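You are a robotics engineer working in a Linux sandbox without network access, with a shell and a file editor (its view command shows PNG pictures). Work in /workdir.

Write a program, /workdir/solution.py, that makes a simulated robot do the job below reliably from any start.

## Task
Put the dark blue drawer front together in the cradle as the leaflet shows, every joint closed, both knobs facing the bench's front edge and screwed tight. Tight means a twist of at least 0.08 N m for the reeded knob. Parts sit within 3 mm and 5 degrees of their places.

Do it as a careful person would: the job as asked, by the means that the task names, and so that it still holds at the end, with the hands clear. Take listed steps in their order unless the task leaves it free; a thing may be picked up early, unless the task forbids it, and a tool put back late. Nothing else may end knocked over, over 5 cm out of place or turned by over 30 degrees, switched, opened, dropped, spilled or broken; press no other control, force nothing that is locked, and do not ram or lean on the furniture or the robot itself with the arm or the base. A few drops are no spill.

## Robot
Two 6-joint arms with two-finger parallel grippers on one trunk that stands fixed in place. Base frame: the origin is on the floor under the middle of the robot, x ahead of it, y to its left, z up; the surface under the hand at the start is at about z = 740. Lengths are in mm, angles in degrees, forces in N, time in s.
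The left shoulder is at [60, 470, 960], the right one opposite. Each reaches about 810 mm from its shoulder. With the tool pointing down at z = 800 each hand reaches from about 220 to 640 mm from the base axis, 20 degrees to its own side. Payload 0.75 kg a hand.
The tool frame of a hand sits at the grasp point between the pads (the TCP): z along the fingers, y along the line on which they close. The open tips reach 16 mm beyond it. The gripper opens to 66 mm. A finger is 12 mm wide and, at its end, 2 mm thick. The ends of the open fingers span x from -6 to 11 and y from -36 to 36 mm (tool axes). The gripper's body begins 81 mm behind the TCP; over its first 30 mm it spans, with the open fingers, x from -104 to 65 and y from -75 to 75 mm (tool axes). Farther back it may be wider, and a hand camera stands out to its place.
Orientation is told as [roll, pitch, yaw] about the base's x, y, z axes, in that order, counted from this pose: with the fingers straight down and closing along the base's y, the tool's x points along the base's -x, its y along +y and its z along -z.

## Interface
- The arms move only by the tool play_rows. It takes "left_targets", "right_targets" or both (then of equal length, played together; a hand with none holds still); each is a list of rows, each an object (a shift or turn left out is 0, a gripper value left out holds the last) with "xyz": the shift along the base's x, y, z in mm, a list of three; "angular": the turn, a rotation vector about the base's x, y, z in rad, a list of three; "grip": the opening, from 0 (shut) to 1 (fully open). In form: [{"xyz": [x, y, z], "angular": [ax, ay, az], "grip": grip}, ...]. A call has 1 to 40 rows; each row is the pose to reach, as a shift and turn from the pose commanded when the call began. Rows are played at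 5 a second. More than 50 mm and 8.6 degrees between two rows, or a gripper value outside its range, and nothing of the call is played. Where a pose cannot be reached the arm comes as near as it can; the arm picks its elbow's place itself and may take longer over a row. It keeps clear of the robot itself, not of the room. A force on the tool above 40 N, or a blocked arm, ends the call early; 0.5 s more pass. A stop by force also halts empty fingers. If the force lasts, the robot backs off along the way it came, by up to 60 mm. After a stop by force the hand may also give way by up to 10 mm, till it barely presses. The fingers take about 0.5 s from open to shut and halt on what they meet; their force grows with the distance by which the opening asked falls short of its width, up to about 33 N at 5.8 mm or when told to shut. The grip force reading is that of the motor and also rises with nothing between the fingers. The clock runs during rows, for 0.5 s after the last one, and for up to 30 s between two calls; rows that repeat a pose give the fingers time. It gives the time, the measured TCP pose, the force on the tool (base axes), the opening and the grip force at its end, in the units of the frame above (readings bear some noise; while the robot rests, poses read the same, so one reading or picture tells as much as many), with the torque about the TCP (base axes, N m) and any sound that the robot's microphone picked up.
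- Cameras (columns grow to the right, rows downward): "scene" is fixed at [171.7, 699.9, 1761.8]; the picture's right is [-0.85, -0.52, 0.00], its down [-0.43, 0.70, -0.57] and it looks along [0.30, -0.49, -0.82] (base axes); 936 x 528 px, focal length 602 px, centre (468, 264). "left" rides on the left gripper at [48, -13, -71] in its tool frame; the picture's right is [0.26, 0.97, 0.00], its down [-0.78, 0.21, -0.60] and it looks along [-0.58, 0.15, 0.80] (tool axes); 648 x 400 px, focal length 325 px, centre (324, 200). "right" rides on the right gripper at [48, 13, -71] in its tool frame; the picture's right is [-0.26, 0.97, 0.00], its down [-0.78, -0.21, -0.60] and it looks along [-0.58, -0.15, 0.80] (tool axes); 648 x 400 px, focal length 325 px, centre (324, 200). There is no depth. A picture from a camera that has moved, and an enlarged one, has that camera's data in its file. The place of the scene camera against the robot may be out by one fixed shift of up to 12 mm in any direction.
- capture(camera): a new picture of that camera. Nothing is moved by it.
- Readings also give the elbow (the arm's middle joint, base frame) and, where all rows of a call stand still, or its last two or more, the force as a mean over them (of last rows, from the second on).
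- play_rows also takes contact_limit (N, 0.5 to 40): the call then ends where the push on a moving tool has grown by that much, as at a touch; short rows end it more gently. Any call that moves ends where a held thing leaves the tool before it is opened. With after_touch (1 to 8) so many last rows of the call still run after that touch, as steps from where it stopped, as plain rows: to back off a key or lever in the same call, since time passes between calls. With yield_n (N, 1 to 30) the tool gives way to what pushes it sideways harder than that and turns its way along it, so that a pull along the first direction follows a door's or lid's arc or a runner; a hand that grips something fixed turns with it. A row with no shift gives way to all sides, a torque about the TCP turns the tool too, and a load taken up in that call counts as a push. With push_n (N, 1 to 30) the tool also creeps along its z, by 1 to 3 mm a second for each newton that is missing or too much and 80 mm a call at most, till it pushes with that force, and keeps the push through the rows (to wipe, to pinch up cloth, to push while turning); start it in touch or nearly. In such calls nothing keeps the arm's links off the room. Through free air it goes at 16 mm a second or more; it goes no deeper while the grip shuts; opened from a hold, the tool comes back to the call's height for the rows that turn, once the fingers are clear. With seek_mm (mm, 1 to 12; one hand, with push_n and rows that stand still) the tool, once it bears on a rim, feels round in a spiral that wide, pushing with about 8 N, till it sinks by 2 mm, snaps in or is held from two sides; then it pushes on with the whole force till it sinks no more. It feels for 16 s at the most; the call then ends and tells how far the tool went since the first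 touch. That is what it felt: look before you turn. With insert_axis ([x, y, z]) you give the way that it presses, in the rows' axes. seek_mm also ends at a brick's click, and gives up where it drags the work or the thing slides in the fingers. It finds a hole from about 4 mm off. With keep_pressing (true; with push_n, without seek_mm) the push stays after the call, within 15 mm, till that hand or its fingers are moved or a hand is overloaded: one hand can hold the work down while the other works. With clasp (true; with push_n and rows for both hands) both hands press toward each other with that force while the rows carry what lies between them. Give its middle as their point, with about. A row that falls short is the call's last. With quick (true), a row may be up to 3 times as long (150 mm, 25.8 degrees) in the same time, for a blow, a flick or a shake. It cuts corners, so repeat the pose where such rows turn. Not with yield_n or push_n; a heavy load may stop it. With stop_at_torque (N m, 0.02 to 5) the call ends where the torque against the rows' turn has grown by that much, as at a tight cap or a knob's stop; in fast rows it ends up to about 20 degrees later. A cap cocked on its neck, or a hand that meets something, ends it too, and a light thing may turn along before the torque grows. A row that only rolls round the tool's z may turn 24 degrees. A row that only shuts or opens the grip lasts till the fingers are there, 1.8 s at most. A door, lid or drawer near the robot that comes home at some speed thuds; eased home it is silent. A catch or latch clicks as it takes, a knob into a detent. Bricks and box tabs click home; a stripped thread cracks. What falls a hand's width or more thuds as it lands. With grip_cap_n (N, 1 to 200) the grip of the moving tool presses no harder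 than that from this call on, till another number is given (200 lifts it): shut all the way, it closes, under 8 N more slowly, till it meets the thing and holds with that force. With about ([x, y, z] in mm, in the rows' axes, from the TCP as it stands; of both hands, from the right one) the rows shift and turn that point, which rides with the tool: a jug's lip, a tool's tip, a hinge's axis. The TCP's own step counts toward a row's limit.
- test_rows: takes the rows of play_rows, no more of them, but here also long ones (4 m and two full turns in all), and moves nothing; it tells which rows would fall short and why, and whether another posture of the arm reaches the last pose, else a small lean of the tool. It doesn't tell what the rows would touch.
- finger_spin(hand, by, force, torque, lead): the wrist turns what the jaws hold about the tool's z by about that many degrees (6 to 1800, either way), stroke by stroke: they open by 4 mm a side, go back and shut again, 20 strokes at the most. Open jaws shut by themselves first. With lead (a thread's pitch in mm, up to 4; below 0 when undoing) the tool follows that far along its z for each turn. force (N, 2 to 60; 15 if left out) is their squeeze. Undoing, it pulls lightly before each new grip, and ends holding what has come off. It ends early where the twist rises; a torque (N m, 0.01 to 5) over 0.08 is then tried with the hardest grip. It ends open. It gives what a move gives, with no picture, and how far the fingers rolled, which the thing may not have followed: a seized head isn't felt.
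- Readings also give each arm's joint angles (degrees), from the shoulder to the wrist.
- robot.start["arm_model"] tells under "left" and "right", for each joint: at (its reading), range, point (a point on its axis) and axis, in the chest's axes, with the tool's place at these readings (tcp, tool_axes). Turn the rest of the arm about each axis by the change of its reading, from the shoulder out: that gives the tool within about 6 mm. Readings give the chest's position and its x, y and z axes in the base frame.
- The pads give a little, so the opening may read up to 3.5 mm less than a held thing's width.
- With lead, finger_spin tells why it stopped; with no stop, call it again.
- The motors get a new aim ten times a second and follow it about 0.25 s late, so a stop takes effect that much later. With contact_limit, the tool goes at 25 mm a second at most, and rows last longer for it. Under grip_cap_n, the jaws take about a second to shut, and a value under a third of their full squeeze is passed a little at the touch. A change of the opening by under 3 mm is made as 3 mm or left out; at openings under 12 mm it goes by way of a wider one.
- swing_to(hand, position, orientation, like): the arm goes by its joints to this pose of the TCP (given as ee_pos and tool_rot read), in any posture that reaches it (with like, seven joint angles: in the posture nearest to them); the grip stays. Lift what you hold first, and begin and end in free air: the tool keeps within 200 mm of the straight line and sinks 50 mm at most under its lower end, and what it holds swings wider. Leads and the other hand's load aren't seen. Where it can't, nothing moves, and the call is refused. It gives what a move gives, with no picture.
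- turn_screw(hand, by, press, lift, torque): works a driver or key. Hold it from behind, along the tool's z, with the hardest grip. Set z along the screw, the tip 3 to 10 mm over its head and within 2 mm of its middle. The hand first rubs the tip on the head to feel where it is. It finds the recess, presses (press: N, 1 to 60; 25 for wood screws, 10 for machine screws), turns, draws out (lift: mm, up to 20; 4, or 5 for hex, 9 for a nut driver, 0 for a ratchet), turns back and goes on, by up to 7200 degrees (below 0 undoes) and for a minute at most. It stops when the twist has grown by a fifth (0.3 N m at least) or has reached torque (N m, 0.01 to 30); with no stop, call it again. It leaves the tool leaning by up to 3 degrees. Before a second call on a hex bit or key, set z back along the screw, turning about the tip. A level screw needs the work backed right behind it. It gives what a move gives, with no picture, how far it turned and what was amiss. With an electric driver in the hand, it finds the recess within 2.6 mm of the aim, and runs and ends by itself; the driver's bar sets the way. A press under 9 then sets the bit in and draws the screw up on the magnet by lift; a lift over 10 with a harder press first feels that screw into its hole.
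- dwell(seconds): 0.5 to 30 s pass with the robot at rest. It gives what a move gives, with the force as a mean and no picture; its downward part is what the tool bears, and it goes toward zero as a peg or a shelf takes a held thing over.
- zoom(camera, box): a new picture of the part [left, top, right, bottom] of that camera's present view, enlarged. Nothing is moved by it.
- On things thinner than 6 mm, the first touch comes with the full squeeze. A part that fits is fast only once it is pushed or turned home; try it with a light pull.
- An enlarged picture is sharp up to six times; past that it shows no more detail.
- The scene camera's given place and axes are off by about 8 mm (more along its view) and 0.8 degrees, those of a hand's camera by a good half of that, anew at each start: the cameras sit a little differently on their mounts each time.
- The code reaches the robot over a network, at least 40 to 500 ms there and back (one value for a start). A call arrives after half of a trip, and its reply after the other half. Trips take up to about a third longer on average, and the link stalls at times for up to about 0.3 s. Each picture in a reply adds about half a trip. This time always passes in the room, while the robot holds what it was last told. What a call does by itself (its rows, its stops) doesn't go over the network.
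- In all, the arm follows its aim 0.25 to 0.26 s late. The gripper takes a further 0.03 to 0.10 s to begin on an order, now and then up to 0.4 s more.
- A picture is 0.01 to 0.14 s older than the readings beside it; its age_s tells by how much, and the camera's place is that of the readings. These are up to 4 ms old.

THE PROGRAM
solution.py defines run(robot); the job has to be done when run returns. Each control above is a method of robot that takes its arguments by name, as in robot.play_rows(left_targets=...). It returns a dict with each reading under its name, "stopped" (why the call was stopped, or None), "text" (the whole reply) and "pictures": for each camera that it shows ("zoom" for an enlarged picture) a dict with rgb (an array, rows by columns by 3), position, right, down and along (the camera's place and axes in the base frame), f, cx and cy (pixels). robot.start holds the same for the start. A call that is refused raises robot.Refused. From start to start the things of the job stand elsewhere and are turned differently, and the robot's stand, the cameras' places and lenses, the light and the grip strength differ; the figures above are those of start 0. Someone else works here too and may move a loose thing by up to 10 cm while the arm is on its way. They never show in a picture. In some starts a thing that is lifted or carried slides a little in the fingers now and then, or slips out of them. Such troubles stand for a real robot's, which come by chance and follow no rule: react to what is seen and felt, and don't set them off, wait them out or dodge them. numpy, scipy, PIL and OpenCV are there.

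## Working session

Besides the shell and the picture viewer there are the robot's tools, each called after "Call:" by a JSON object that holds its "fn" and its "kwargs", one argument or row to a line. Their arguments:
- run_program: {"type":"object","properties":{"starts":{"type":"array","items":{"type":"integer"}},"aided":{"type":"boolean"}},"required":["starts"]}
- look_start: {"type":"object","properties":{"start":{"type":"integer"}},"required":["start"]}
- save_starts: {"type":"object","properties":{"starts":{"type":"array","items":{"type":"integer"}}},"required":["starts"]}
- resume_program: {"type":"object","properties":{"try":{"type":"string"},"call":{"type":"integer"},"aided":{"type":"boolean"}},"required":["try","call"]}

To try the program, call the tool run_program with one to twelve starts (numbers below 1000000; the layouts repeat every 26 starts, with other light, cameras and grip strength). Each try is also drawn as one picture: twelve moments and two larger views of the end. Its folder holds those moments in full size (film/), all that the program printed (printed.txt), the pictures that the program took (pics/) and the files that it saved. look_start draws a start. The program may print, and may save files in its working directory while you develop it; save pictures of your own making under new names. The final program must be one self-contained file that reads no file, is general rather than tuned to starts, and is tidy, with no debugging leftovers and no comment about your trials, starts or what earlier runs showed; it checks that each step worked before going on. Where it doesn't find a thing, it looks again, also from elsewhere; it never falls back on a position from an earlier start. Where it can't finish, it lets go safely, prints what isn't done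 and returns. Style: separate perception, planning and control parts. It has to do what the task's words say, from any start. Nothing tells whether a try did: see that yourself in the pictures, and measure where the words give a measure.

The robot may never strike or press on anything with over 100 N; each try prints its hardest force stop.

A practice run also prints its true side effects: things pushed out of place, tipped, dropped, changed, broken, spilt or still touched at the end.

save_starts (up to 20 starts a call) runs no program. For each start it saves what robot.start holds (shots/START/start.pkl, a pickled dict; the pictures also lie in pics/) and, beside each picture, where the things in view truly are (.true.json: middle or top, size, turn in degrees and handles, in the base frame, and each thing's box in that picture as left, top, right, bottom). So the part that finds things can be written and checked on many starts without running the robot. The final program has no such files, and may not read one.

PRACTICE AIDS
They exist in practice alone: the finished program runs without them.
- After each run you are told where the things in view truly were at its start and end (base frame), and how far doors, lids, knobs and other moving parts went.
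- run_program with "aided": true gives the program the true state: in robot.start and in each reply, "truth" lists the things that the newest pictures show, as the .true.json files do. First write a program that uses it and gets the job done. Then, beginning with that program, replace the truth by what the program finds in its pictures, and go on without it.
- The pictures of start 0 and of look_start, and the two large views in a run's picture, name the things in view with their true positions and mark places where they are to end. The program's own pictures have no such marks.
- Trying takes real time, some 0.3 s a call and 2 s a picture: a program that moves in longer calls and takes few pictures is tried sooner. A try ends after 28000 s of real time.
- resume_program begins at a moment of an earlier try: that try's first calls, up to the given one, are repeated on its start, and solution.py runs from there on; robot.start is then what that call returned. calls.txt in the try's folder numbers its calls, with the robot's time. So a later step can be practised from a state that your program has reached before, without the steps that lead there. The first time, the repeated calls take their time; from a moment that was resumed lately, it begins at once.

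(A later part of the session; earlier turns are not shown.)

```bash
cd /workdir; cat dev/j_skills.py dev/k_job.py
```

```text
# ======================================================================================
# Control: taking, passing on and fitting parts
# ======================================================================================


class Fitter(Hands):
    """The skills of the job. Each checks its outcome and raises a Setback if that is wrong."""

    PADS = np.array([(0, 0, 12), (0, 0, -12), (0, 12, 0)], float)
    NUDGES = 2.0 * np.array([(0, 0), (0, 0), (1, 0), (-1, 0), (0, 1), (0, -1)])
    KNOB_CLEAR, LIGHT_GRIP, SNUG_TWIST, TIGHT_TWIST = 39.0, 8, 0.11, 0.27

    def find(self, cameras, thing, focus=None):
        """Measures where a thing is, from the cameras named; those but the first are enlarged to the focus."""
        self.expect([self.view(camera, focus if k else None) for k, camera in enumerate(cameras)], thing)

    def grasp_of(self, thing):
        return thing.grasp.measured(self.scene.belief.values[thing.name])

    def close_on(self, hand, thing, grasp, cameras):
        """From the end of the grasp's way in: goes in by sight and shuts the fingers."""
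        scene = self.scene
        self.find(cameras, thing)
        self.glide(hand, grasp.approach(scene.pose(thing))[1])
        self.find(cameras, thing)
        try:
            tool = grasp.approach(scene.pose(thing))[0]
            self.glide(hand, tool, stride=7)
            self.settle(hand, tool, self.PADS, 1.3)
            self.grip(hand, 0)
            if not grasp.width - 4.2 < scene.opening[hand] < grasp.width + 2.5:
                raise Lost(thing)
        except Setback:
            self.open_and_leave(hand, grasp, scene.pose(thing))
            raise

    def open_and_leave(self, hand, grasp, T):
        self.grip(hand, grasp.opening)
        tools = grasp.approach(T)
        start = self.scene.tool(hand)
        self.glide(hand, *(shifted(start, tool[:3, 3] - tools[0][:3, 3]) for tool in tools[1:]), stride=8)

    def pick(self, thing, option):
        hand, grasp = option.arm.hand, option.grasp
        self.travel(option.arm, grasp.opening)
        self.close_on(hand, thing, grasp, [hand])
        self.scene.hold(hand, thing, grasp)
        self.sync()
        self.glide(hand, shifted(self.scene.tool(hand), 45 * EZ), stride=9)
        self.find([hand], thing)

    def pass_on(self, thing, meeting):
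        """Hands a part to the other hand."""
        scene, giver, taker, grasp = self.scene, thing.holder, other(thing.holder), meeting.grasp
        self.travel(meeting.arm)
        self.find([giver], thing)
        self.travel(self.arm(taker).reaching(grasp.approach(scene.pose(thing))[2], 6 * DEG), grasp.opening)
        self.close_on(taker, thing, grasp, [taker, giver])
        given, T = self.grasp_of(thing), scene.pose(thing)
        scene.hold(taker, thing, grasp)
        self.open_and_leave(giver, given, T)
        self.find([taker, giver], thing)

    def lay_down(self, thing, option):
        scene, hand = self.scene, thing.holder
        self.travel(self.arm(hand).reaching(shifted(option.pose @ option.grasp.tool, 45 * EZ), 6 * DEG))
        for height in (8, 0):
            scene.track([self.view(hand)], [thing])
            self.glide(hand, shifted(option.pose @ self.grasp_of(thing).tool, (height - 1) * EZ), stride=8, free=height > 0)
        self.ease(hand)
        grasp = self.grasp_of(thing)
        scene.let_go(thing)
        self.open_and_leave(hand, grasp, scene.pose(thing))
        self.find([hand], thing)

    # Fitting a part into its slot

    def aim(self, slot, thing, lift, roll=0.0):
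        """The tool's pose with the held part so far from home, and turned so far round the way in."""
        T = self.scene.pose(slot.base.thing) @ slot.raised(lift) @ pose(rot_x(roll))
        return T @ self.grasp_of(thing).tool

    def offsets(self, slot, thing):
        """How far the part's leading points are from home: along the way in, and aside from it; and its turn."""
        T, points = inverse(self.scene.pose(slot.base.thing)) @ self.scene.pose(thing), slot.leading_points()
        ways = apply(T, points) - apply(slot.offset, points)
        lifts = -ways @ slot.way
        return lifts, np.linalg.norm(ways + lifts[:, None] * slot.way, axis=1), gap(T, slot.offset)[1]

    def joint_points(self, slot, lift):
        """Points that show the part's leading end and what it goes into."""
        base = self.scene.pose(slot.base.thing)
        return np.vstack([apply(base @ slot.raised(lift + more), slot.leading_points()) for more in (0, 10)])

    def watch(self, hand, slot, grasp):
        """Puts the free hand's camera where it sees the joint; returns the cameras to look with."""
        arm, base, points = self.arm(hand), self.scene.pose(slot.base.thing), self.joint_points(slot, slot.depth + 6)
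        tools = [base @ slot.raised(lift) @ grasp.tool for lift in (0, slot.depth / 2, slot.depth)]
        tools += grasp.approach(base @ slot.offset)[1:]
        if slot.kind is KNOB:
            tools += [tools[0] @ pose(rot_z(roll * DEG)) for roll in range(45, 360, 45)]
        avoid = [there for tool in tools if (there := arm.reaching(tool, np.pi))]
        sight = unit(points.mean(0) - self.scene.belief.pose(self.scene.camera(hand))[:3, 3])
        goal = self.viewpoint(other(hand), points, avoid, across=sight)
        if not goal:
            self.park(other(hand))
            return [hand, "scene"]
        self.travel(goal, FULL_OPENING)
        return [hand, other(hand)]

    def line_up(self, slot, thing, entry, cameras):
        """Brings the part's leading end, by sight, just short of an entry."""
        hand, lift = thing.holder, entry + 4
        for attempt in range(7):
            self.find(cameras, thing, self.joint_points(slot, entry))
            lifts, aside, angle = self.offsets(slot, thing)
            if aside.max() < 0.9 + 0.2 * attempt and angle < (1.2 + 0.25 * attempt) * DEG and lifts.max() < lift + 4:
                return
            points = apply(self.scene.belief.values[thing.name], slot.leading_points())
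            self.settle(hand, self.aim(slot, thing, lift), points, 0.8, slot.way)
        raise Setback(f"the {slot.title} can't be lined up")

    def push_in(self, slot, thing, until, nudge):
        """Pushes the part on, shifted by the nudge, till it is so far from home; False if it sticks before."""
        hand, force = thing.holder, 0.0
        way = self.scene.pose(slot.base.thing)[:3, :3] @ slot.way
        lift = self.offsets(slot, thing)[0].mean()
        while lift > until + 2.5:
            at_entry = min(abs(lift - entry) for entry in slot.entries)
            target = max(lift - (9 if at_entry < 7 else 16), until)
            self.press(hand, shifted(self.aim(slot, thing, target), nudge * (at_entry < 7)),
                       (force + 4 * (target == 0)) * way)
            before, lift = lift, self.offsets(slot, thing)[0].mean()
            if before - lift < 2 and lift > until + 2.5:
                force += 5
                if force > (5 if min(abs(lift - entry) for entry in slot.entries) < 3 else 15):
                    return False
        return True

    def draw_back(self, slot, thing, lift):
        """Draws a held part straight back till it is so far from home."""
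        way = self.scene.pose(slot.base.thing)[:3, :3] @ slot.way * (self.offsets(slot, thing)[0].min() - lift)
        self.glide(thing.holder, shifted(self.scene.tool(thing.holder), way), stride=8)

    def enter(self, slot, thing, cameras):
        """Takes a held part from before its slot to as far in as it goes without being turned."""
        for entry, until in zip(slot.entries, [entry + 5 for entry in slot.entries[1:]] + [slot.stop]):
            for nudge in self.NUDGES @ slot.across:
                self.line_up(slot, thing, entry, cameras)
                pushed = self.push_in(slot, thing, until, nudge)
                self.scene.sway()
                self.find(cameras, thing, self.joint_points(slot, entry))
                if pushed and self.offsets(slot, thing)[0].mean() < until + 3.5:
                    break
                self.draw_back(slot, thing, entry + 5)
            else:
                raise Setback(f"the {slot.title} won't go in")

    def insert(self, slot, thing, put):
        """Takes a held part to its slot and makes it fast there."""
        scene, hand = self.scene, thing.holder
        scene.turn(thing, inverse(put.turn))
        self.travel(put.arm)
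        self.find([hand], thing)
        self.glide(hand, self.aim(slot, thing, slot.depth + 12))
        cameras = self.watch(hand, slot, self.grasp_of(thing))
        try:
            self.enter(slot, thing, cameras)
            if slot.kind is KNOB:
                self.glide(hand, *(self.aim(slot, thing, slot.stop, roll * DEG) for roll in (30, 60, 90)),
                           stride=25, free=False)
        except Setback:
            if self.grips(hand):
                self.draw_back(slot, thing, slot.depth + 14)
                raise
            if self.offsets(slot, thing)[0].mean() > slot.entries[-1] - 4:
                raise
        grasp, T = self.grasp_of(thing), scene.pose(thing)
        scene.seat(thing, slot.base.thing, slot.raised(slot.stop))
        slot.thing = thing
        self.ease(hand)
        if slot.kind is KNOB:
            return self.tighten(hand, slot, cameras)
        self.open_and_leave(hand, grasp, T)
        self.check_home(slot, cameras)

    def check_home(self, slot, cameras):
        self.find(cameras, slot.thing)
        lifts, aside, angle = self.offsets(slot, slot.thing)
        if lifts.mean() > 2.5 or lifts.max() > 5 or aside.max() > 4 or angle > 4 * DEG:
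            raise Setback(f"the {slot.title} isn't home")
        self.scene.belief.observe(slot.thing.frame, slot.base.thing.frame, slot.offset, spread(0.3, 0.5))
        slot.fast = True

    def reach(self, slot):
        """Brings an open hand to the start of its way in to the part in a slot; returns the hand and its grasp."""
        thing, base = slot.thing, self.scene.pose(slot.base.thing)
        puts = Planner(self.space(), thing, slot, base).puts.values()
        put = min(puts, key=lambda option: option.cost + option.grasp.cost, default=None)
        if not put:
            raise Setback(f"the {slot.title} is out of reach")
        hand, grasp = put.arm.hand, put.grasp.turned(put.turn)
        self.travel(self.arm(hand).reaching(grasp.approach(self.scene.pose(thing))[2], 6 * DEG), grasp.opening)
        return hand, grasp

    def press_home(self, slot):
        """Takes hold of a part in its slot, presses it down and stands it where it belongs."""
        scene, thing = self.scene, slot.thing
        hand, grasp = self.reach(slot)
        self.close_on(hand, thing, grasp, [hand])
        home = slot.nominal(scene.pose(scene.cradle))
        try:
            self.glide(hand, home @ grasp.tool, stride=4, free=False)
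            self.press(hand, home @ grasp.tool, -12 * EZ)
            self.ease(hand)
            self.settle(hand, home @ grasp.tool, self.PADS, 0.8, EZ)
        finally:
            self.open_and_leave(hand, grasp, home)
        scene.sway()
        scene.seat(thing, slot.base.thing, slot.offset)
        self.check_home(slot, [hand])

    # Screwing a knob tight

    def centre_on(self, hand, slot, cameras):
        """Measures a knob on its stud and puts the open fingers round it; returns how far it is from home."""
        scene, knob = self.scene, slot.thing
        self.grip(hand, self.KNOB_CLEAR)
        scene.sway()
        scene.belief.loosen(knob.name, spread((0, 1, 1), (1, 0.3, 0.3)))
        self.find(cameras, knob, self.joint_points(slot, THREAD))
        axes = axes_from(scene.pose(slot.base.thing)[:3, 0], scene.tool(hand)[:3, 1])
        self.settle(hand, pose(axes, apply(scene.pose(knob), -28.5 * EX)), self.PADS, 0.9)
        return self.offsets(slot, knob)[0].mean()

    def push_knob(self, hand, slot, lift):
        """Pushes a knob back to so far before its final place, since turning it draws the front forward."""
        scene = self.scene
        behind = -apply(inverse(slot.nominal(scene.pose(scene.cradle))), scene.pose(slot.thing)[:3, 3])[0] - lift
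        if behind > 1.2:
            self.grip(hand, 0)
            self.glide(hand, scene.tool(hand) @ pose(None, behind * EZ), free=False)

    def twist(self, hand, moves, squeeze):
        torque = self.arms.twist(hand, moves, squeeze)
        self.sync()
        return torque

    def run_down(self, hand, start, end):
        """Turns a knob by a few strokes with a light grip; True if it has got so stiff that the fingers slip."""
        stiff = 0
        for _ in range(5):
            torque = self.twist(hand, [(self.KNOB_CLEAR, start), (0, end)], self.LIGHT_GRIP)
            stiff = stiff + 1 if torque > self.SNUG_TWIST else 0
            if stiff == 2 or self.scene.opening[hand] < 20:
                break
        return stiff > 0

    def pull_tight(self, hand, start):
        """Turns a knob on by small steps with the hardest grip; True once it bears the tight twist."""
        self.twist(hand, [(self.KNOB_CLEAR, start)], HARDEST_GRIP)
        for angle in np.arange(1.3, 11, 1.3) * DEG:
            if self.twist(hand, [(0, start + SIDE[hand] * angle)], HARDEST_GRIP) > self.TIGHT_TWIST:
                return True
        return False

    def tighten(self, hand, slot, cameras):
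        """Screws the knob that is on its stud tight, with the hand that is at it."""
        scene, snug = self.scene, False
        try:
            for count in range(10):
                lift = self.centre_on(hand, slot, cameras)
                trying = lift < 2.5 and (snug or count > 2)
                self.push_knob(hand, slot, min(max(lift, 0), THREAD - 1) - (0 if trying else 1))
                start, end = self.space().stroke(self.arm(hand))
                if trying and self.pull_tight(hand, start):
                    slot.fast = True
                    return
                snug = self.run_down(hand, start, end)
            raise Setback(f"the {slot.title} doesn't get tight")
        finally:
            T = scene.pose(slot.thing)
            self.open_and_leave(hand, Grasp(inverse(T) @ scene.tool(hand), EX, KNOB_WIDTH, 0), T)

    def retighten(self, slot):
        hand, grasp = self.reach(slot)
        cameras = self.watch(hand, slot, grasp)
        self.find(cameras, slot.thing)
        self.glide(hand, grasp.approach(self.scene.pose(slot.thing))[1])
        self.tighten(hand, slot, cameras)


# ======================================================================================
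# Control: the job
# ======================================================================================


class Job(Fitter):
    """Follows the leaflet's steps."""

    PIECES_OF_WORK, SETBACKS, CORRECTIONS = 45, 14, 3

    def __init__(self, robot):
        super().__init__(robot)
        self.steps = assembly()
        self.slots = [slot for step in self.steps[1:] for slot in step]
        self.failures, self.corrections, self.stale, self.faults = 0, 0, False, None
        for hand in SIDE:
            self.scene.place_camera(hand, self.scene.view(hand, robot.start["pictures"][hand]))

    def take_stock(self):
        """Makes sure that every thing's place is known, and which way round it lies."""
        while self.stale or self.scene.missing() or self.scene.identify():
            if self.stale or self.scene.missing():
                self.stale = False
                self.survey()
            self.identify()
        self.steps[0][0].thing = self.scene.cradle
        self.strike_out()

    def strike_out(self):
        """Opens the slots again whose parts are gone from them."""
        for slot in self.slots:
            if slot.thing not in self.scene.things:
                slot.thing, slot.fast = None, False

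    def planner(self, thing, slot=None):
        return Planner(self.space(), thing, slot, slot and self.scene.pose(slot.base.thing))

    def choose(self, slots):
        """The slot and the part that are easiest to do next, and how to take that part."""
        options = []
        for slot in slots:
            parts = [thing for thing in self.scene.loose() if thing.kind is slot.kind]
            for thing in parts:
                option = self.planner(thing, slot).best_pick(self.scene.pose(thing))
                if option:
                    options.append(Option(option.cost, option.arm, option.grasp, slot=slot, thing=thing))
        if not options:
            raise Setback(f"no part for the {slots[0].title} can be taken")
        return cheapest(options)

    def move_aside(self, thing, slot=None):
        """Lays a held part down where it is out of the way, and can be taken for a slot."""
        scene, hand = self.scene, thing.holder
        space = built(self.space(), [s for s in self.slots if s.kind is not KNOB and s is not slot], scene.pose(scene.cradle))
        planner = Planner(space, thing, slot, slot and scene.pose(slot.base.thing))
        option = planner.resting_place(hand, self.grasp_of(thing), thing.attitude, self.is_bare)
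        if not option:
            raise Setback(f"there is no room to lay the {thing.family} down")
        self.lay_down(thing, option)

    def make_room(self, slots):
        """Moves the parts away that lie where these slots are or that they would shut in."""
        scene = self.scene
        for thing in scene.loose():
            needed_now = thing.kind is slots[0].kind
            if not needed_now and thing in scene.things and shut_in(self.space(), thing, slots, scene.pose(scene.cradle)):
                option = self.planner(thing).best_pick(scene.pose(thing))
                if not option:
                    raise Setback(f"a {thing.family} is in the way")
                self.pick(thing, option)
                self.move_aside(thing)

    def deliver(self, thing, slots):
        """Puts a held part into one of some slots, if need be by the other hand, or else lays it down."""
        slots = [slot for slot in slots if slot.kind is thing.kind]
        for _ in range(2):
            planners = [self.planner(thing, slot) for slot in slots]
            for planner in planners:
                put = planner.put(thing.holder, self.grasp_of(thing), 4 * DEG)
                if put:
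                    return self.insert(planner.slot, thing, put)
            meeting = next(filter(None, (planner.handover(thing.holder, self.grasp_of(thing)) for planner in planners)), None)
            if not meeting:
                break
            self.pass_on(thing, meeting)
        self.move_aside(thing, *slots[:1])

    def open_slots(self):
        """The empty slots of the first step that isn't done."""
        return next(filter(None, ([slot for slot in step if not slot.thing] for step in self.steps[1:])), [])

    def inspect(self):
        """Looks at the whole front from both ends; returns the slots whose parts are out of place."""
        scene = self.scene
        cradle = scene.pose(scene.cradle)
        for hand, s in SIDE.items():
            points = apply(cradle, list(itertools.product([-12], (-60 * s, -180 * s), (35, 120, 200))))
            goal = self.viewpoint(hand, points, facing=unit((-1, -1.2 * s, 0.7)), nearest=220)
            self.travel(goal, FULL_OPENING) if goal else self.park(hand)
        scene.sway()
        for slot in self.slots:
            scene.belief.loosen(slot.thing.name, spread(0.5, 0.8))
        views = [self.view(hand) for hand in SIDE]
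        self.expect(views, self.steps[-2][0].thing)
        cradle = scene.pose(scene.cradle)
        errors = {slot: gap(scene.pose(slot.thing), slot.nominal(cradle)) for slot in self.slots}
        return [slot for slot, (distance, angle) in errors.items()
                if distance > (2 if slot.kind is RAIL else 2.7) or angle > 4 * DEG]

    def advance(self):
        """Does the next piece of work; returns whether there is none left."""
        for hand in SIDE:
            if self.scene.held(hand):
                self.deliver(self.scene.held(hand), self.open_slots() if self.failures < 3 else [])
                return False
        self.take_stock()
        slots = self.open_slots()
        slack = next((slot for slot in self.slots if slot.thing and not slot.fast), None)
        if slack:
            self.retighten(slack) if slack.kind is KNOB else self.press_home(slack)
        elif slots:
            self.make_room(slots)
            choice = self.choose(slots)
            self.pick(choice.thing, choice)
            self.deliver(choice.thing, sorted(slots, key=lambda slot: slot is not choice.slot))
        else:
            self.faults = self.inspect()
            if not self.faults or self.corrections == self.CORRECTIONS:
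                return True
            self.corrections += 1
            self.press_home(self.steps[-2][0])
        return False

    def recover(self, trouble):
        """Forgets what has turned out to be wrong; after two failures in a row, all is looked over again."""
        print(f"Setback: {trouble}")
        self.failures += 1
        self.stale = self.failures > 1
        for hand in SIDE:
            if self.scene.held(hand) and not self.grips(hand):
                self.scene.remove(self.scene.held(hand))
        if isinstance(trouble, Lost) and trouble.thing in self.scene.loose():
            self.scene.remove(trouble.thing)
        self.strike_out()
        self.sync()

    def attempt(self, work):
        """Does some work and returns its result, or None after a setback."""
        try:
            return work()
        except (Setback, self.robot.Refused, np.linalg.LinAlgError) as trouble:
            self.recover(trouble)
            return None

    def carry_out(self):
        setbacks = 0
        for _ in range(self.PIECES_OF_WORK):
            finished = self.attempt(self.advance)
            if finished is None:
                setbacks += 1
            else:
                self.failures = 0
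            if finished or setbacks == self.SETBACKS:
                break
        for thing in filter(None, map(self.scene.held, SIDE)):
            self.attempt(lambda: self.move_aside(thing))
        for hand in 2 * list(SIDE):
            self.attempt(lambda: self.park(hand))

    def report(self):
        undone = [slot.title for slot in self.slots if not slot.fast or slot in (self.faults or [])]
        if undone:
            return "Not done: " + ", ".join(undone)
        return "The drawer front is done." if self.faults is not None else "Not done: the last check"


def run(robot):
    job = Job(robot)
    job.carry_out()
    print(job.report())
```

```bash
cd /workdir; cat dev/y_debug.py dev/z_run.py; cat br.sh lg.sh; cat exp/off.py; cat exp/l2.py; cat exp/l1.py; ls exp runs
```

```text
# ---- development only ----
import glob, io, pickle, re, sys, time
np.set_printoptions(precision=1, suppress=True, linewidth=220)
G = globals()
def _registry():
    R = {}
    for k, v in G.items():
        if isinstance(v, type) and v.__module__ == G["__name__"]: R["c:" + k] = v
        elif isinstance(v, Kind): R["k:" + k] = v; R["s:" + k] = v.shape
        elif isinstance(v, Shape): R["h:" + k] = v
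    for k, v in FINGERS.items(): R[f"f:{k}"] = v
    R["robot"] = G.get("ROBOT_NOW", R)
    return R
def dumps(obj):
    ids = {id(v): k for k, v in _registry().items()}
    f = io.BytesIO(); p = pickle.Pickler(f); p.persistent_id = lambda o: ids.get(id(o)); p.dump(obj); return f.getvalue()
def loads(b):
    R = _registry(); u = pickle.Unpickler(io.BytesIO(b)); u.persistent_load = R.__getitem__; return u.load()
class Counting:
    def __init__(self, robot):
        self._r, self.start, self.Refused, self.n, self.last = robot, robot.start, robot.Refused, 0, robot.start; self.time = robot.start['time']
    def __getattr__(self, name):
        def call(**kw):
            self.n += 1; self.last = r = getattr(self._r, name)(**kw); self.time = r.get('time', self.time)
            if "truth" in r:
                tt = r["truth"]; TRUTH["raw"] = tt
                if name in ("capture", "zoom"): TRUTH["now"] = (TRUTH.get("now", []) if TRUTH.get("n") == self.n - 1 else []) + [x for x in tt if "centre" in x]; TRUTH["n"] = self.n
            if r.get("stopped") or name in ("finger_spin",) or re.search("sound|hear|crack|click|thud", r["text"]): say("  !", name, r.get("stopped"), "|", " ".join(l for l in r["text"].split("\n") if not re.match(r"(left|right|time|chest)", l))[:420])
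            return r
        return call
def say(*a):
    r = G.get("ROBOT_NOW")
    if not r: return print(*a)
    with open("log.txt", "a") as f: print("[%d %.0f]" % (r.n, r.time), *a, file=f)
def overlay(rgb, E, gam=0.7):
    im = np.ascontiguousarray((255 * (rgb / 255.) ** gam).astype(np.uint8))
    for e in E:
        t = e.misfit(np.zeros_like(e.pixels), np.full(len(e.pixels), 1.5))[1] if hasattr(e, "offsets") else np.ones(len(e.pixels))
        for u, n, tt, f in zip(e.pixels, e.normal, t, e.firm):
            c = ((0, 255, 0) if f else (0, 220, 255)) if tt > 0.2 else (255, 0, 0)
            tn = np.array([n[1], -n[0]]) * 2
            cv2.line(im, tuple((16 * (u - tn)).astype(int).tolist()), tuple((16 * (u + tn)).astype(int).tolist()), c, 1, cv2.LINE_AA, 4)
    return im
def wrap(cls, name):
    def deco(f):
        old = getattr(cls, name); setattr(cls, name, lambda *a, **k: f(old, *a, **k))
    return deco
@wrap(Scene, "view")
def _(old, self, camera, raw, *a, **k):
    v = old(self, camera, raw, *a, **k); v.picture.rgb = raw["rgb"]; v.picture.info = {k: x for k, x in raw.items() if k != "rgb"}
    v.picture.call = G["ROBOT_NOW"].n if "ROBOT_NOW" in G else 0
    return v
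def draw(scene, views):
    ims = []
    for v in views:
        f = Fit(scene.belief, [v.with_bodies(scene.bodies())], [t.frame for t in scene.things]); f._sample()
        for e in f.edges: e.search(4, 9)
        im = overlay(v.picture.rgb, f.edges); ims.append(cv2.resize(im, None, fx=400 / im.shape[0], fy=400 / im.shape[0], interpolation=cv2.INTER_AREA))
    return np.hstack(ims)
def stash(tag, scene, views, extra=None):
    keep = [(v.picture.rgb, v.picture.channels) for v in views]
    for v in views: v.picture.rgb = v.picture.channels = None
    open(f"{tag}.pkl", "wb").write(dumps((scene, views, extra)))
    for v, k in zip(views, keep): v.picture.rgb, v.picture.channels = k
def describe(scene):
    return " ".join("%s%s" % (t.kind.name[:2] + t.name.split()[1], scene.pose(t)[:3, 3].round().astype(int)) for t in scene.things)
SUP = []
@wrap(Scene, "fit")
def _(old, self, views, things, *a):
    f = old(self, views, things, *a); c = sum(f.counts.values(), np.zeros(2)); SUP.append("%d/%d" % tuple(c)); return f
TRUTH = {}
def errs(scene, watched):
    tr = TRUTH.get("now")
    if not tr: return ""
    def err(t):
        c = apply(scene.pose(t), (t.kind.probes.min(0) + t.kind.probes.max(0)) / 2)
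        m = min(tr, key=lambda x: np.linalg.norm(np.array(x["centre"]) - c)); return c - m["centre"]
    ref = [t for t in scene.things if t.placed and t.kind is RAIL][:1]
    return "ERR " + " ".join(str(err(t) - (err(ref[0]) if ref and t is not ref[0] else 0)) for t in watched)
@wrap(Scene, "track")
def _(old, self, views, watched):
    if "ROBOT_NOW" not in G: return old(self, views, watched)
    n = G["ROBOT_NOW"].n; stash(f"look{n:04d}", self, views, watched); before = {t: self.pose(t) for t in self.things}; held = {t: self.belief.values[t.name] for t in watched}
    SUP.clear(); r = old(self, views, watched)
    cv2.imwrite(f"look{n:04d}.jpg", draw(self, views)[..., ::-1])
    gone = [t.name for t in before if t not in self.things]
    say("    look", " ".join("%s d%.1f/%.1f" % (t.name, gap(held[t], self.belief.values[t.name])[0], gap(held[t], self.belief.values[t.name])[1] / DEG) for t in watched), " ".join(SUP), "LOST" * bool(r), "GONE %s" % gone if gone else "", errs(self, watched))
    return r
@wrap(Scene, "survey")
def _(old, self, views):
    if "ROBOT_NOW" not in G: return old(self, views)
    n = G["ROBOT_NOW"].n; stash(f"survey{n:04d}", self, views); t0 = time.process_time()
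    r = old(self, views); say("survey tied", len(r), "of", len(views), describe(self), self.missing(), "%.0fs" % (time.process_time() - t0))
    return r
def checkpoint(job):
    r = G["ROBOT_NOW"]
    if "time" not in r.last: r.dwell(seconds=0.5)
    say("checkpoint"); open("state%04d_t%.2f.pkl" % (r.n, r.last["time"]), "wb").write(dumps(job))
def restore(robot):
    """The job as it was saved at the moment that this run resumes."""
    G["ROBOT_NOW"] = r = Counting(robot)
    if robot.start["time"] > 0:
        start = os.getcwd().split("start")[-1].split("_")[0]
        f = sorted(glob.glob("/workdir/runs/*start%s*/state*_t%.2f.pkl" % (start, robot.start["time"])))[-1]
        r.n = int(f.split("state")[-1][:4]); print("resumed", f)
        return r, loads(open(f, "rb").read())
    return r, None
def gd(g): return 'w%d at%s z%s x%s'%(g.width,g.tool[:3,3].round(),g.tool[:3,2].round(1),g.tool[:3,0].round(1))
@wrap(Fitter,"pick")
def _(old,self,thing,o):
    say("PICK",thing.name,o.arm.hand,gd(o.grasp),"cost %.1f"%o.cost,"q",(o.arm.q/DEG).round(),getattr(o,'slot',None) and o.slot.title); old(self,thing,o); say("  held",gd(self.grasp_of(thing)),"width",self.scene.opening[o.arm.hand])
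@wrap(Fitter,"pass_on")
def _(old,self,thing,o):
    say("PASS",thing.name,gd(o.grasp),"cost %.1f"%o.cost,o.pose[:3,3]); old(self,thing,o); say("  held",gd(self.grasp_of(thing)),"width",self.scene.opening[thing.holder])
@wrap(Fitter,"lay_down")
def _(old,self,thing,o):
    say("LAY",thing.name,o.pose[:3,3],"cost %.1f"%o.cost); old(self,thing,o)
@wrap(Fitter,"insert")
def _(old,self,slot,thing,o):
    say("INSERT",slot.title,thing.holder,"cost %.1f"%o.cost,"q",(o.arm.q/DEG).round()); return old(self,slot,thing,o)
@wrap(Fitter,"offsets")
def _(old,self,slot,thing):
    r=old(self,slot,thing); T=inverse(self.scene.pose(slot.base.thing))@self.scene.pose(thing)
    say("    lift %.1f..%.1f aside %.1f"%(r[0].min(),r[0].max(),r[1].max()),(T[:3,3]-slot.offset[:3,3]),"rot",rotation_vector(T[:3,:3]@slot.offset[:3,:3].T)/DEG,"F",np.array(self.arms.reply[thing.holder+"_ft_force"]).round() if thing.holder else ""); return r
@wrap(Fitter,"twist")
def _(old,self,hand,moves,sq):
    r=old(self,hand,moves,sq); say("  twist",[(o,round(a/DEG)) for o,a in moves],sq,"%.2f"%r,self.scene.opening[hand],self.arms.reply[hand+"_ee_pos"]); return r
@wrap(Fitter,"pull_tight")
def _(old,self,*a):
    r=old(self,*a); say("TIGHT",r); return r
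@wrap(Fitter,"press_home")
def _(old,self,slot):
    say("PRESS",slot.title); return old(self,slot)
@wrap(Fitter,"retighten")
def _(old,self,slot):
    say("RETIGHTEN",slot.title); return old(self,slot)
@wrap(Job,"inspect")
def _(old,self):
    r=old(self); c=self.scene.pose(self.scene.cradle)
    say("INSPECT",[s.title for s in r]," ".join(str((inverse(c)@self.scene.pose(s.thing))[:3,3]-s.nominal(np.eye(4))[:3,3]) for s in self.slots))
    say("  TRUE",sorted({(x["name"].split()[-1][:2],*map(int,x["centre"])) for x in TRUTH.get("now",[]) if x["name"]!="leaflet"})); return r
@wrap(Job,"advance")
def _(old,self):
    if self.scene.things: checkpoint(self)
    return old(self)
@wrap(Job,"recover")
def _(old,self,trouble):
    import traceback
    say("SETBACK",repr(trouble)[:110],[f.name for f in traceback.extract_tb(trouble.__traceback__) if f.name not in ("<lambda>","_")][2:]); return old(self,trouble)
@wrap(Fitter,"push_knob")
def _(old,self,hand,slot,lift):
    S=self.scene; say("  knob at",apply(inverse(slot.nominal(S.pose(S.cradle))),S.pose(slot.thing)[:3,3]),"want %.1f"%-lift,"true panels",sorted({x["centre"][0] for x in TRUTH.get("now",[]) if "panel" in x["name"]})); return old(self,hand,slot,lift)
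def run(robot):
    import traceback
    robot,job=restore(robot)
    try:
        job=job or Job(robot); job.SETBACKS=6; job.PIECES_OF_WORK=26
        for s in job.slots:
            if not hasattr(s,"fast"):
                n=next(x for st in assembly() for x in st if x.title==s.title); s.fast=bool(s.thing); s.stop=n.stop; s.across=n.across
        for k,v in dict(failures=0,corrections=0,stale=False,faults=None).items(): job.__dict__.setdefault(k,v)
        job.carry_out(); say("END",job.report()); print(job.report())
    except Exception:
        say("CRASH",traceback.format_exc()[-900:]); print(traceback.format_exc().strip().split("\n")[-1]); checkpoint(job)
#!/bin/bash
# br.sh NNN: brief logs of a batch
for d in /workdir/runs/$1_start*; do echo "== $(basename $d)"; grep '^\[' $d/log.txt | grep "${G:-SETBACK\|PICK\|PASS\|LAY\|INSERT\|!\|GONE\|survey\|TIGHT\|PRESS\|INSPECT\|END\|CRASH}" | sed -E 's/ at\[.*\] cost/ c/; s/ q \[[^]]*\]//; s/(survey tied [0-9]+ of [0-9]+).*(\[[^]]*\] [0-9]+s)/\1 \2/' | cut -c1-${W:-200}; done
#!/bin/bash
# lg.sh dir [pattern]: the log without tracebacks
grep -v '^ \|^$\|^<' /workdir/runs/$1/log.txt | grep -v checkpoint | cut -c1-${W:-170}
import sys,pickle,json,time,glob
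for f in sorted(glob.glob('/workdir/dev/[a-y]_*.py')): exec(compile(open(f).read(),f,'exec'))
np.set_printoptions(precision=2,suppress=True,linewidth=190)
def overlay_k(rgb,E,shift=None,k=1,gam=0.7):
    im=cv2.resize((255*(rgb/255.)**gam).astype(np.uint8),None,fx=k,fy=k,interpolation=cv2.INTER_CUBIC)
    for e in E:
        sh=np.zeros_like(e.pixels) if shift is None else shift
        if hasattr(e,'offsets'): w,t=e.misfit(sh,np.full(len(sh),1.5))
        else: t=np.ones(len(sh))
        for u,n,tt,f in zip(e.pixels+sh,e.normal,t,e.firm):
            c=((0,255,0) if f else (0,220,255)) if tt>0.2 else (255,0,0)
            a=((u+0.5)*k-0.5); tn=np.array([n[1],-n[0]])*2*k
            cv2.line(im,tuple((16*(a-tn)).astype(int).tolist()),tuple((16*(a+tn)).astype(int).tolist()),c,1,cv2.LINE_AA,4)
    return im
def sheet(ims,cols,path='/tmp/a.png'):
    h=max(i.shape[0] for i in ims); w=max(i.shape[1] for i in ims)
    W=np.zeros((h*((len(ims)+cols-1)//cols),w*cols,3),np.uint8)
    for k,i in enumerate(ims): W[k//cols*h:k//cols*h+i.shape[0],k%cols*w:k%cols*w+i.shape[1]]=i
    cv2.imwrite(path,W[...,::-1])
def truth(s):
    th={}
    for f in glob.glob(f'/workdir/shots/{s%26}/pics/*.true.json'):
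        for t in json.load(open(f))['things']: th[(t['name'],tuple(t['centre']))]=t
    return [t for t in th.values() if t['name']!='leaflet']
def compare(S,s):
    tr=truth(s); o=[]
    for t in S.things:
        T=S.pose(t); c=apply(T,(t.kind.probes.min(0)+t.kind.probes.max(0))/2)
        if t.family=='cradle': o.append('cradle %s %.1f'%(T[:2,3].round(1),np.degrees(np.arctan2(T[1,0],T[0,0])))); continue
        m=min(tr,key=lambda x:np.linalg.norm(x['centre']-c)); o.append('%s/%s%s'%(t.family[:2],m['name'].split()[-1][:2],(c-m['centre']).round(0).astype(int)))
    return ' '.join(o)
def readq(r): return {h:joint_angles(h,tool_reading(r,h)) for h in SIDE},{h:r[h+'_grip_width'] for h in SIDE}

def load(path):
    """scene, views, extra of a stashed look or survey"""
    S,V,X=loads(open(path,'rb').read()); d=os.path.dirname(path)
    calls=[int(l.split()[0]) for l in open(d+'/calls.txt') if 'capture' in l or 'zoom' in l]
    files=dict(zip(calls[::-1],sorted(glob.glob(d+'/pics/*.png'))[::-1]))
    for v in V:
        f=[files[v.picture.call]]
        rgb=cv2.imread(f[0])[...,::-1]; p=Picture(dict(v.picture.info,rgb=rgb),v.picture.balance); p.rgb=rgb; p.info=v.picture.info; p.call=v.picture.call; v.picture=p
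    return S,V,X
import sys; sys.path.insert(0,'/workdir/exp')
from off import *
import __main__
thr=float(os.environ.get('THR',0.75))
for d in sys.argv[1:]:
    n=0; tot=[]
    for f in sorted(glob.glob(d+'/look*.pkl')) if os.path.isdir(d) else [d]:
        if int(f[-8:-4])>int(os.environ.get('MAX',9999)): break
        S,V,W=load(f); before={t:S.belief.values[t.name] for t in W}
        lost=S.track(V,W); n+=1
        for t in W:
            fit=S.fit(V,[t],False); sh,c=fit.support(t.frame); g=gap(before[t],S.belief.values[t.name]); tot.append(sh if c>8 else np.nan)
            if lost or (c>8 and sh<thr) or g[0]>3 or g[1]>3*DEG: print(f[-20:-4],t.name,'held' if t.holder else 'placed' if t.placed else 'loose','LOST'*bool(lost),'%.2f/%d d%.1f/%.1f'%(sh,c,g[0],g[1]/DEG),flush=True)
    print(d,n,'mean %.3f'%np.nanmean(tot),'few',np.isnan(tot).sum())
import sys; sys.path.insert(0,'/workdir/exp')
from off import *
S,V,W=load(sys.argv[1])
old=Scene.fit
def fit(self,views,things,sweep=True):
    f=old(self,views,things,sweep); print([ (t.name,)+tuple(np.round(f.support(t.frame),2)) for t in things if f.support(t.frame)[1]],'surprise %.1f'%f.surprise()); return f
Scene.fit=fit
print(S.track(V,W))
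ims=[]
for v in V:
    f=Fit(S.belief,[v.with_bodies(S.bodies())],[t.frame for t in S.things]); f._sample()
    for e in f.edges: e.search(4,9)
    ims.append(overlay_k(v.picture.rgb,f.edges,k=1.5 if v.picture.rgb.shape[1]<700 else 1,gam=0.55))
sheet(ims,2)
exp:
an1.py
common.py
d1.py
d2.py
d3.py
e1.py
e2.py
e3.py
ed.py
finger.pkl
fitfinger.py
fitshape.py
hid.py
hid2.py
hull.py
k1.py
kp.py
kp2.py
kp3.py
l1.py
l2.py
off.py
p1.py
p2.py
p3.py
p4.py
p5.py
r1.py
s1.py
s2.py
shapefit.py
shapes0.py
t1.py
t2.py
t3.py
t4.py
t5.py
t6.py
u1.py
x1.py
x2.py

runs:
003_start0
004_start0
005_start0
006_start18
006_start22
006_start3
006_start7
007_start3
008_start0
009_start0
009_start1
009_start12
009_start4
010_start20
010_start3
011_start3
011_start5
011_start7
011_start8
012_start3
012_start5
012_start7
012_start8
013_start7
014_start7
015_start7
016_start0
017_start7
018_start0
018_start1
018_start10
018_start12
018_start13
018_start17
018_start2
018_start20
018_start23
018_start4
018_start6
018_start9
```

View /workdir/start0/pics/000_scene.png

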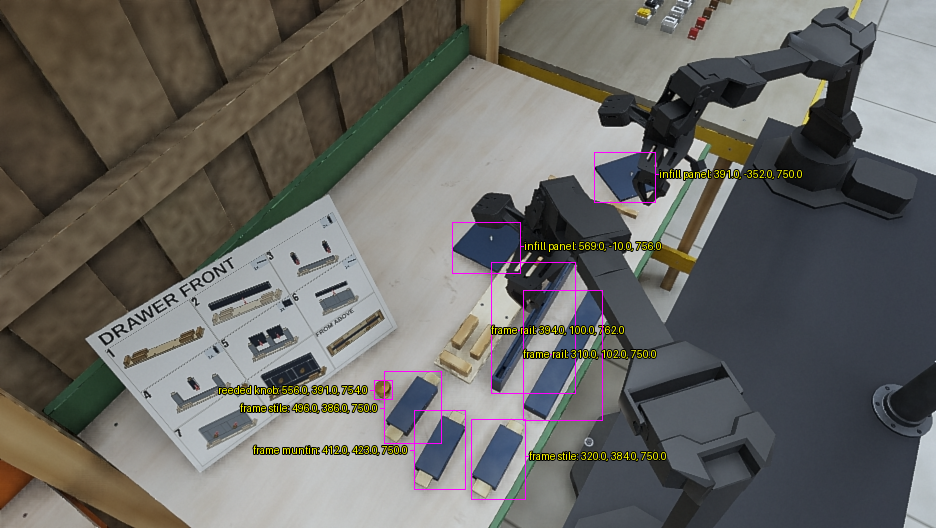

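```bash
cd /workdir; cat exp/d1.py exp/d2.py exp/d3.py exp/ed.py; cp -r dev dev_018
```

```text
# gather edge profiles by material pair
from off import *
import random
old=Edges._classify
def cl(self,camera,placed,points,solid,crease):
    n=len(points); side=np.vstack([self.pixels-1.5*self.normal,self.pixels+3*self.normal])
    depth,body,part,material=first_hits(camera[:3,3],self.picture.rays(camera,side),placed)
    keep=old(self,camera,placed,points,solid,crease)
    self.meta=np.c_[material[:n],material[n:]%9,crease,np.minimum(depth[n:]-self.depth,999)][keep]
    return keep
Edges._classify=cl
fs=sorted(glob.glob('/workdir/runs/018*/look*.pkl')); random.seed(int(sys.argv[1])); fs=fs[int(sys.argv[1])::3]
out=[]
for f in fs:
    try: S,V,X=load(f)
    except Exception as e: print(f,e); continue
    if S.track(V,X): continue
    for v in V:
        F=Fit(S.belief,[v.with_bodies(S.bodies())],[t.frame for t in S.things]); F._sample()
        for e in F.edges:
            e.search(4,9); w,t=e.misfit(np.zeros_like(e.pixels),np.full(len(e.pixels),1.5))
            steps=np.arange(-12,13); line=e.pixels[:,None]+steps[:,None]*e.normal[:,None]
            along=(e.normal[:,::-1]*(1,-1))[:,None]*2.0
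            prof=sum(e.picture.read(line+k*along) for k in (-1,0,1))/3
            bodies=v.with_bodies(S.bodies()).bodies
            watched=np.array([bodies[b][0] is X[0].frame for b in e.body])
            good=np.zeros(len(t),bool)
            for b in np.unique(e.body):
                m=(e.body==b)&e.sure
                good[e.body==b]=m.sum()>8 and (t[m]>0.2).mean()>0.6
            ok=e.picture.shows(line,0).all(1)&good
            out.append((np.c_[e.meta,watched,e.picture.f/e.depth,t,np.full(len(t),int(f.split('start')[1].split('/')[0]))][ok],prof[ok].astype(np.float16)))
pickle.dump((np.vstack([o[0] for o in out]),np.vstack([o[1] for o in out])),open('/tmp/edges%s.pkl'%sys.argv[1],'wb'))
import pickle,numpy as np
from scipy.optimize import minimize
np.set_printoptions(precision=2,suppress=True,linewidth=200)
D=[pickle.load(open('/tmp/edges%d.pkl'%k,'rb')) for k in (0,1)]
M=np.vstack([d[0] for d in D]); P=np.vstack([d[1] for d in D]).astype(np.float32)
N='PAINT WOOD PLY BENCH BRASS STEEL ROBOT GREEN UNK'.split()
def feats(P):
    L=P[...,0]; return np.stack([np.log(L+0.06),P[...,1]/(L+0.06),P[...,2]/(L+0.06)],-1)
F=feats(P)
if __name__=='__main__':
  key=M[:,0]*100+M[:,1]*10+M[:,2]
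  for k in np.unique(key):
    m=key==k
    if m.sum()<250: continue
    a=P[m,9]; b=P[m,15]; fa=F[m,9]; fb=F[m,15]; q=lambda x:np.percentile(x,(10,50,90))
    print('%-5s %-5s %d n%6d w%5d sup %.2f'%(N[int(k//100)],N[int(k//10%10)],k%10,m.sum(),M[m,4].sum(),(M[m,6]>0.2).mean()),'Lin',q(a[:,0]),'Lout',q(b[:,0]),'dlog',q(fb[:,0]-fa[:,0]),'dS',q(fb[:,1]-fa[:,1]),'dW',q(b[:,1]-a[:,1]))
from d2 import *
import sys; sys.path.insert(0,'.')
from off import CONTRAST
K=float(sys.argv[1]) if len(sys.argv)>1 else 0.08
ch=(P[:,4:-2]-P[:,2:-4]); lev=(P[:,6:]+P[:,:-6])/2   # positions -9..9
L=lev[...,:1]+K; R=(ch-np.concatenate([0*L,lev[...,1:]/L],-1)*ch[...,:1])/L
def peaks(resp,thr):
    b,h,a=resp[:,:-2],resp[:,1:-1],resp[:,2:]; pk=(h>=b)&(h>a)&(h>thr); pos=np.arange(-8,9)+np.clip(0.5*(a-b)/np.maximum(2*h-a-b,1e-6),-.5,.5)
    return np.where(pk,h,0),pos
def stats(resp,thr,full,scale):
    s,pos=peaks(resp[...],thr); s=np.minimum(s/full,1)*s/np.maximum(s.max(1,keepdims=True),1e-6)
    tol=np.hypot(1.5,2*np.hypot(0.4,0.08*scale))[:,None]*0.6
    tr=s/(1+(pos/tol)**2)**2; t=tr.max(1); off=np.take_along_axis(pos,tr.argmax(1)[:,None],1)[:,0]
    fp=np.mean([((s/(1+((pos-o)/tol)**2)**2).max(1)>0.2).mean() for o in (-6,6)])
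    return 'sup %.2f fp %.2f off %5.2f sd %.2f'%((t>0.2).mean(),fp,np.median(off[t>0.2]),np.std(off[t>0.2]))
key=M[:,0]*100+M[:,1]*10+M[:,2]
for k in np.unique(key):
    m=np.flatnonzero(key==k)
    if len(m)<250: continue
    i,o=int(k//100),int(k//10%10); name='%-5s %-5s %d'%(N[i],N[o],k%10)
    old=CONTRAST[i,o]; ro=ch[m]@old if old.any() else 1.2*np.hypot(ch[m,:,0],ch[m,:,1])
    if i==o or (i==1 and o==8):
        print(name,'old',stats(ro,0.035,0.12,M[m,5]),'| new',stats(np.hypot(0.6*R[m,:,0],R[m,:,1]),0.04,0.14,M[m,5])); continue
    X1=R[m,8:11]; X0=np.concatenate([R[m,:5],R[m,14:]],1)
    def loss(w):
        z1=(X1@w[:3]).max(1)-w[3]; z0=(X0@w[:3]).max(1)-w[3]; return np.logaddexp(0,-z1).mean()+np.logaddexp(0,z0).mean()+1e-4*(w[:3]**2).sum()
    w=minimize(loss,np.r_[old*10,1],method='Powell').x; med=np.median((X1@w[:3]).max(1)); w=w[:3]/med*0.3
    print(name,'old',stats(ro,0.035,0.12,M[m,5]),'| new',stats(R[m]@w,0.04,0.14,M[m,5]),w)
def sub(f,a,b,n=1):
    f='/workdir/dev/'+f; s=open(f).read(); assert a in s,(f,a); open(f,'w').write(s.replace(a,b,n))
def between(f,a,b,new):
    """replace from the start of a up to (not including) b; b None: to the end"""
    f='/workdir/dev/'+f; s=open(f).read(); i=s.index(a); j=len(s) if b is None else s.index(b,i+1); open(f,'w').write(s[:i]+new+s[j:])
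```

```bash
cd /workdir; sed -i "s#glob.glob('/workdir/dev/\[a-y\]_\*.py')#glob.glob('/workdir/'+os.environ.get('DEV','dev')+'/[a-y]_*.py')#; s#^import sys,pickle#import os,sys,pickle#" exp/off.py; head -3 exp/off.py
(DEV=dev_018 python3 exp/l2.py runs/018_start{0,1,10,12,13,17} > /tmp/base1.txt 2>&1 &  DEV=dev_018 python3 exp/l2.py runs/018_start{2,20,23,4,6,9} > /tmp/base2.txt 2>&1; wait); grep -h mean /tmp/base?.txt; grep -hc LOST /tmp/base?.txt; cat /tmp/base?.txt | wc -l
```

```text
import os,sys,pickle,json,time,glob
for f in sorted(glob.glob('/workdir/'+os.environ.get('DEV','dev')+'/[a-y]_*.py')): exec(compile(open(f).read(),f,'exec'))
np.set_printoptions(precision=2,suppress=True,linewidth=190)
runs/018_start0 188 mean 0.879 few 1
runs/018_start1 130 mean 0.883 few 0
runs/018_start10 106 mean 0.912 few 0
runs/018_start12 138 mean 0.874 few 0
runs/018_start13 47 mean 0.890 few 0
runs/018_start17 67 mean 0.958 few 0
runs/018_start2 6 mean 0.962 few 0
runs/018_start20 53 mean 0.945 few 0
runs/018_start23 51 mean 0.852 few 0
runs/018_start4 57 mean 0.937 few 0
runs/018_start6 22 mean 0.854 few 0
runs/018_start9 194 mean 0.878 few 0
20
8
149
```

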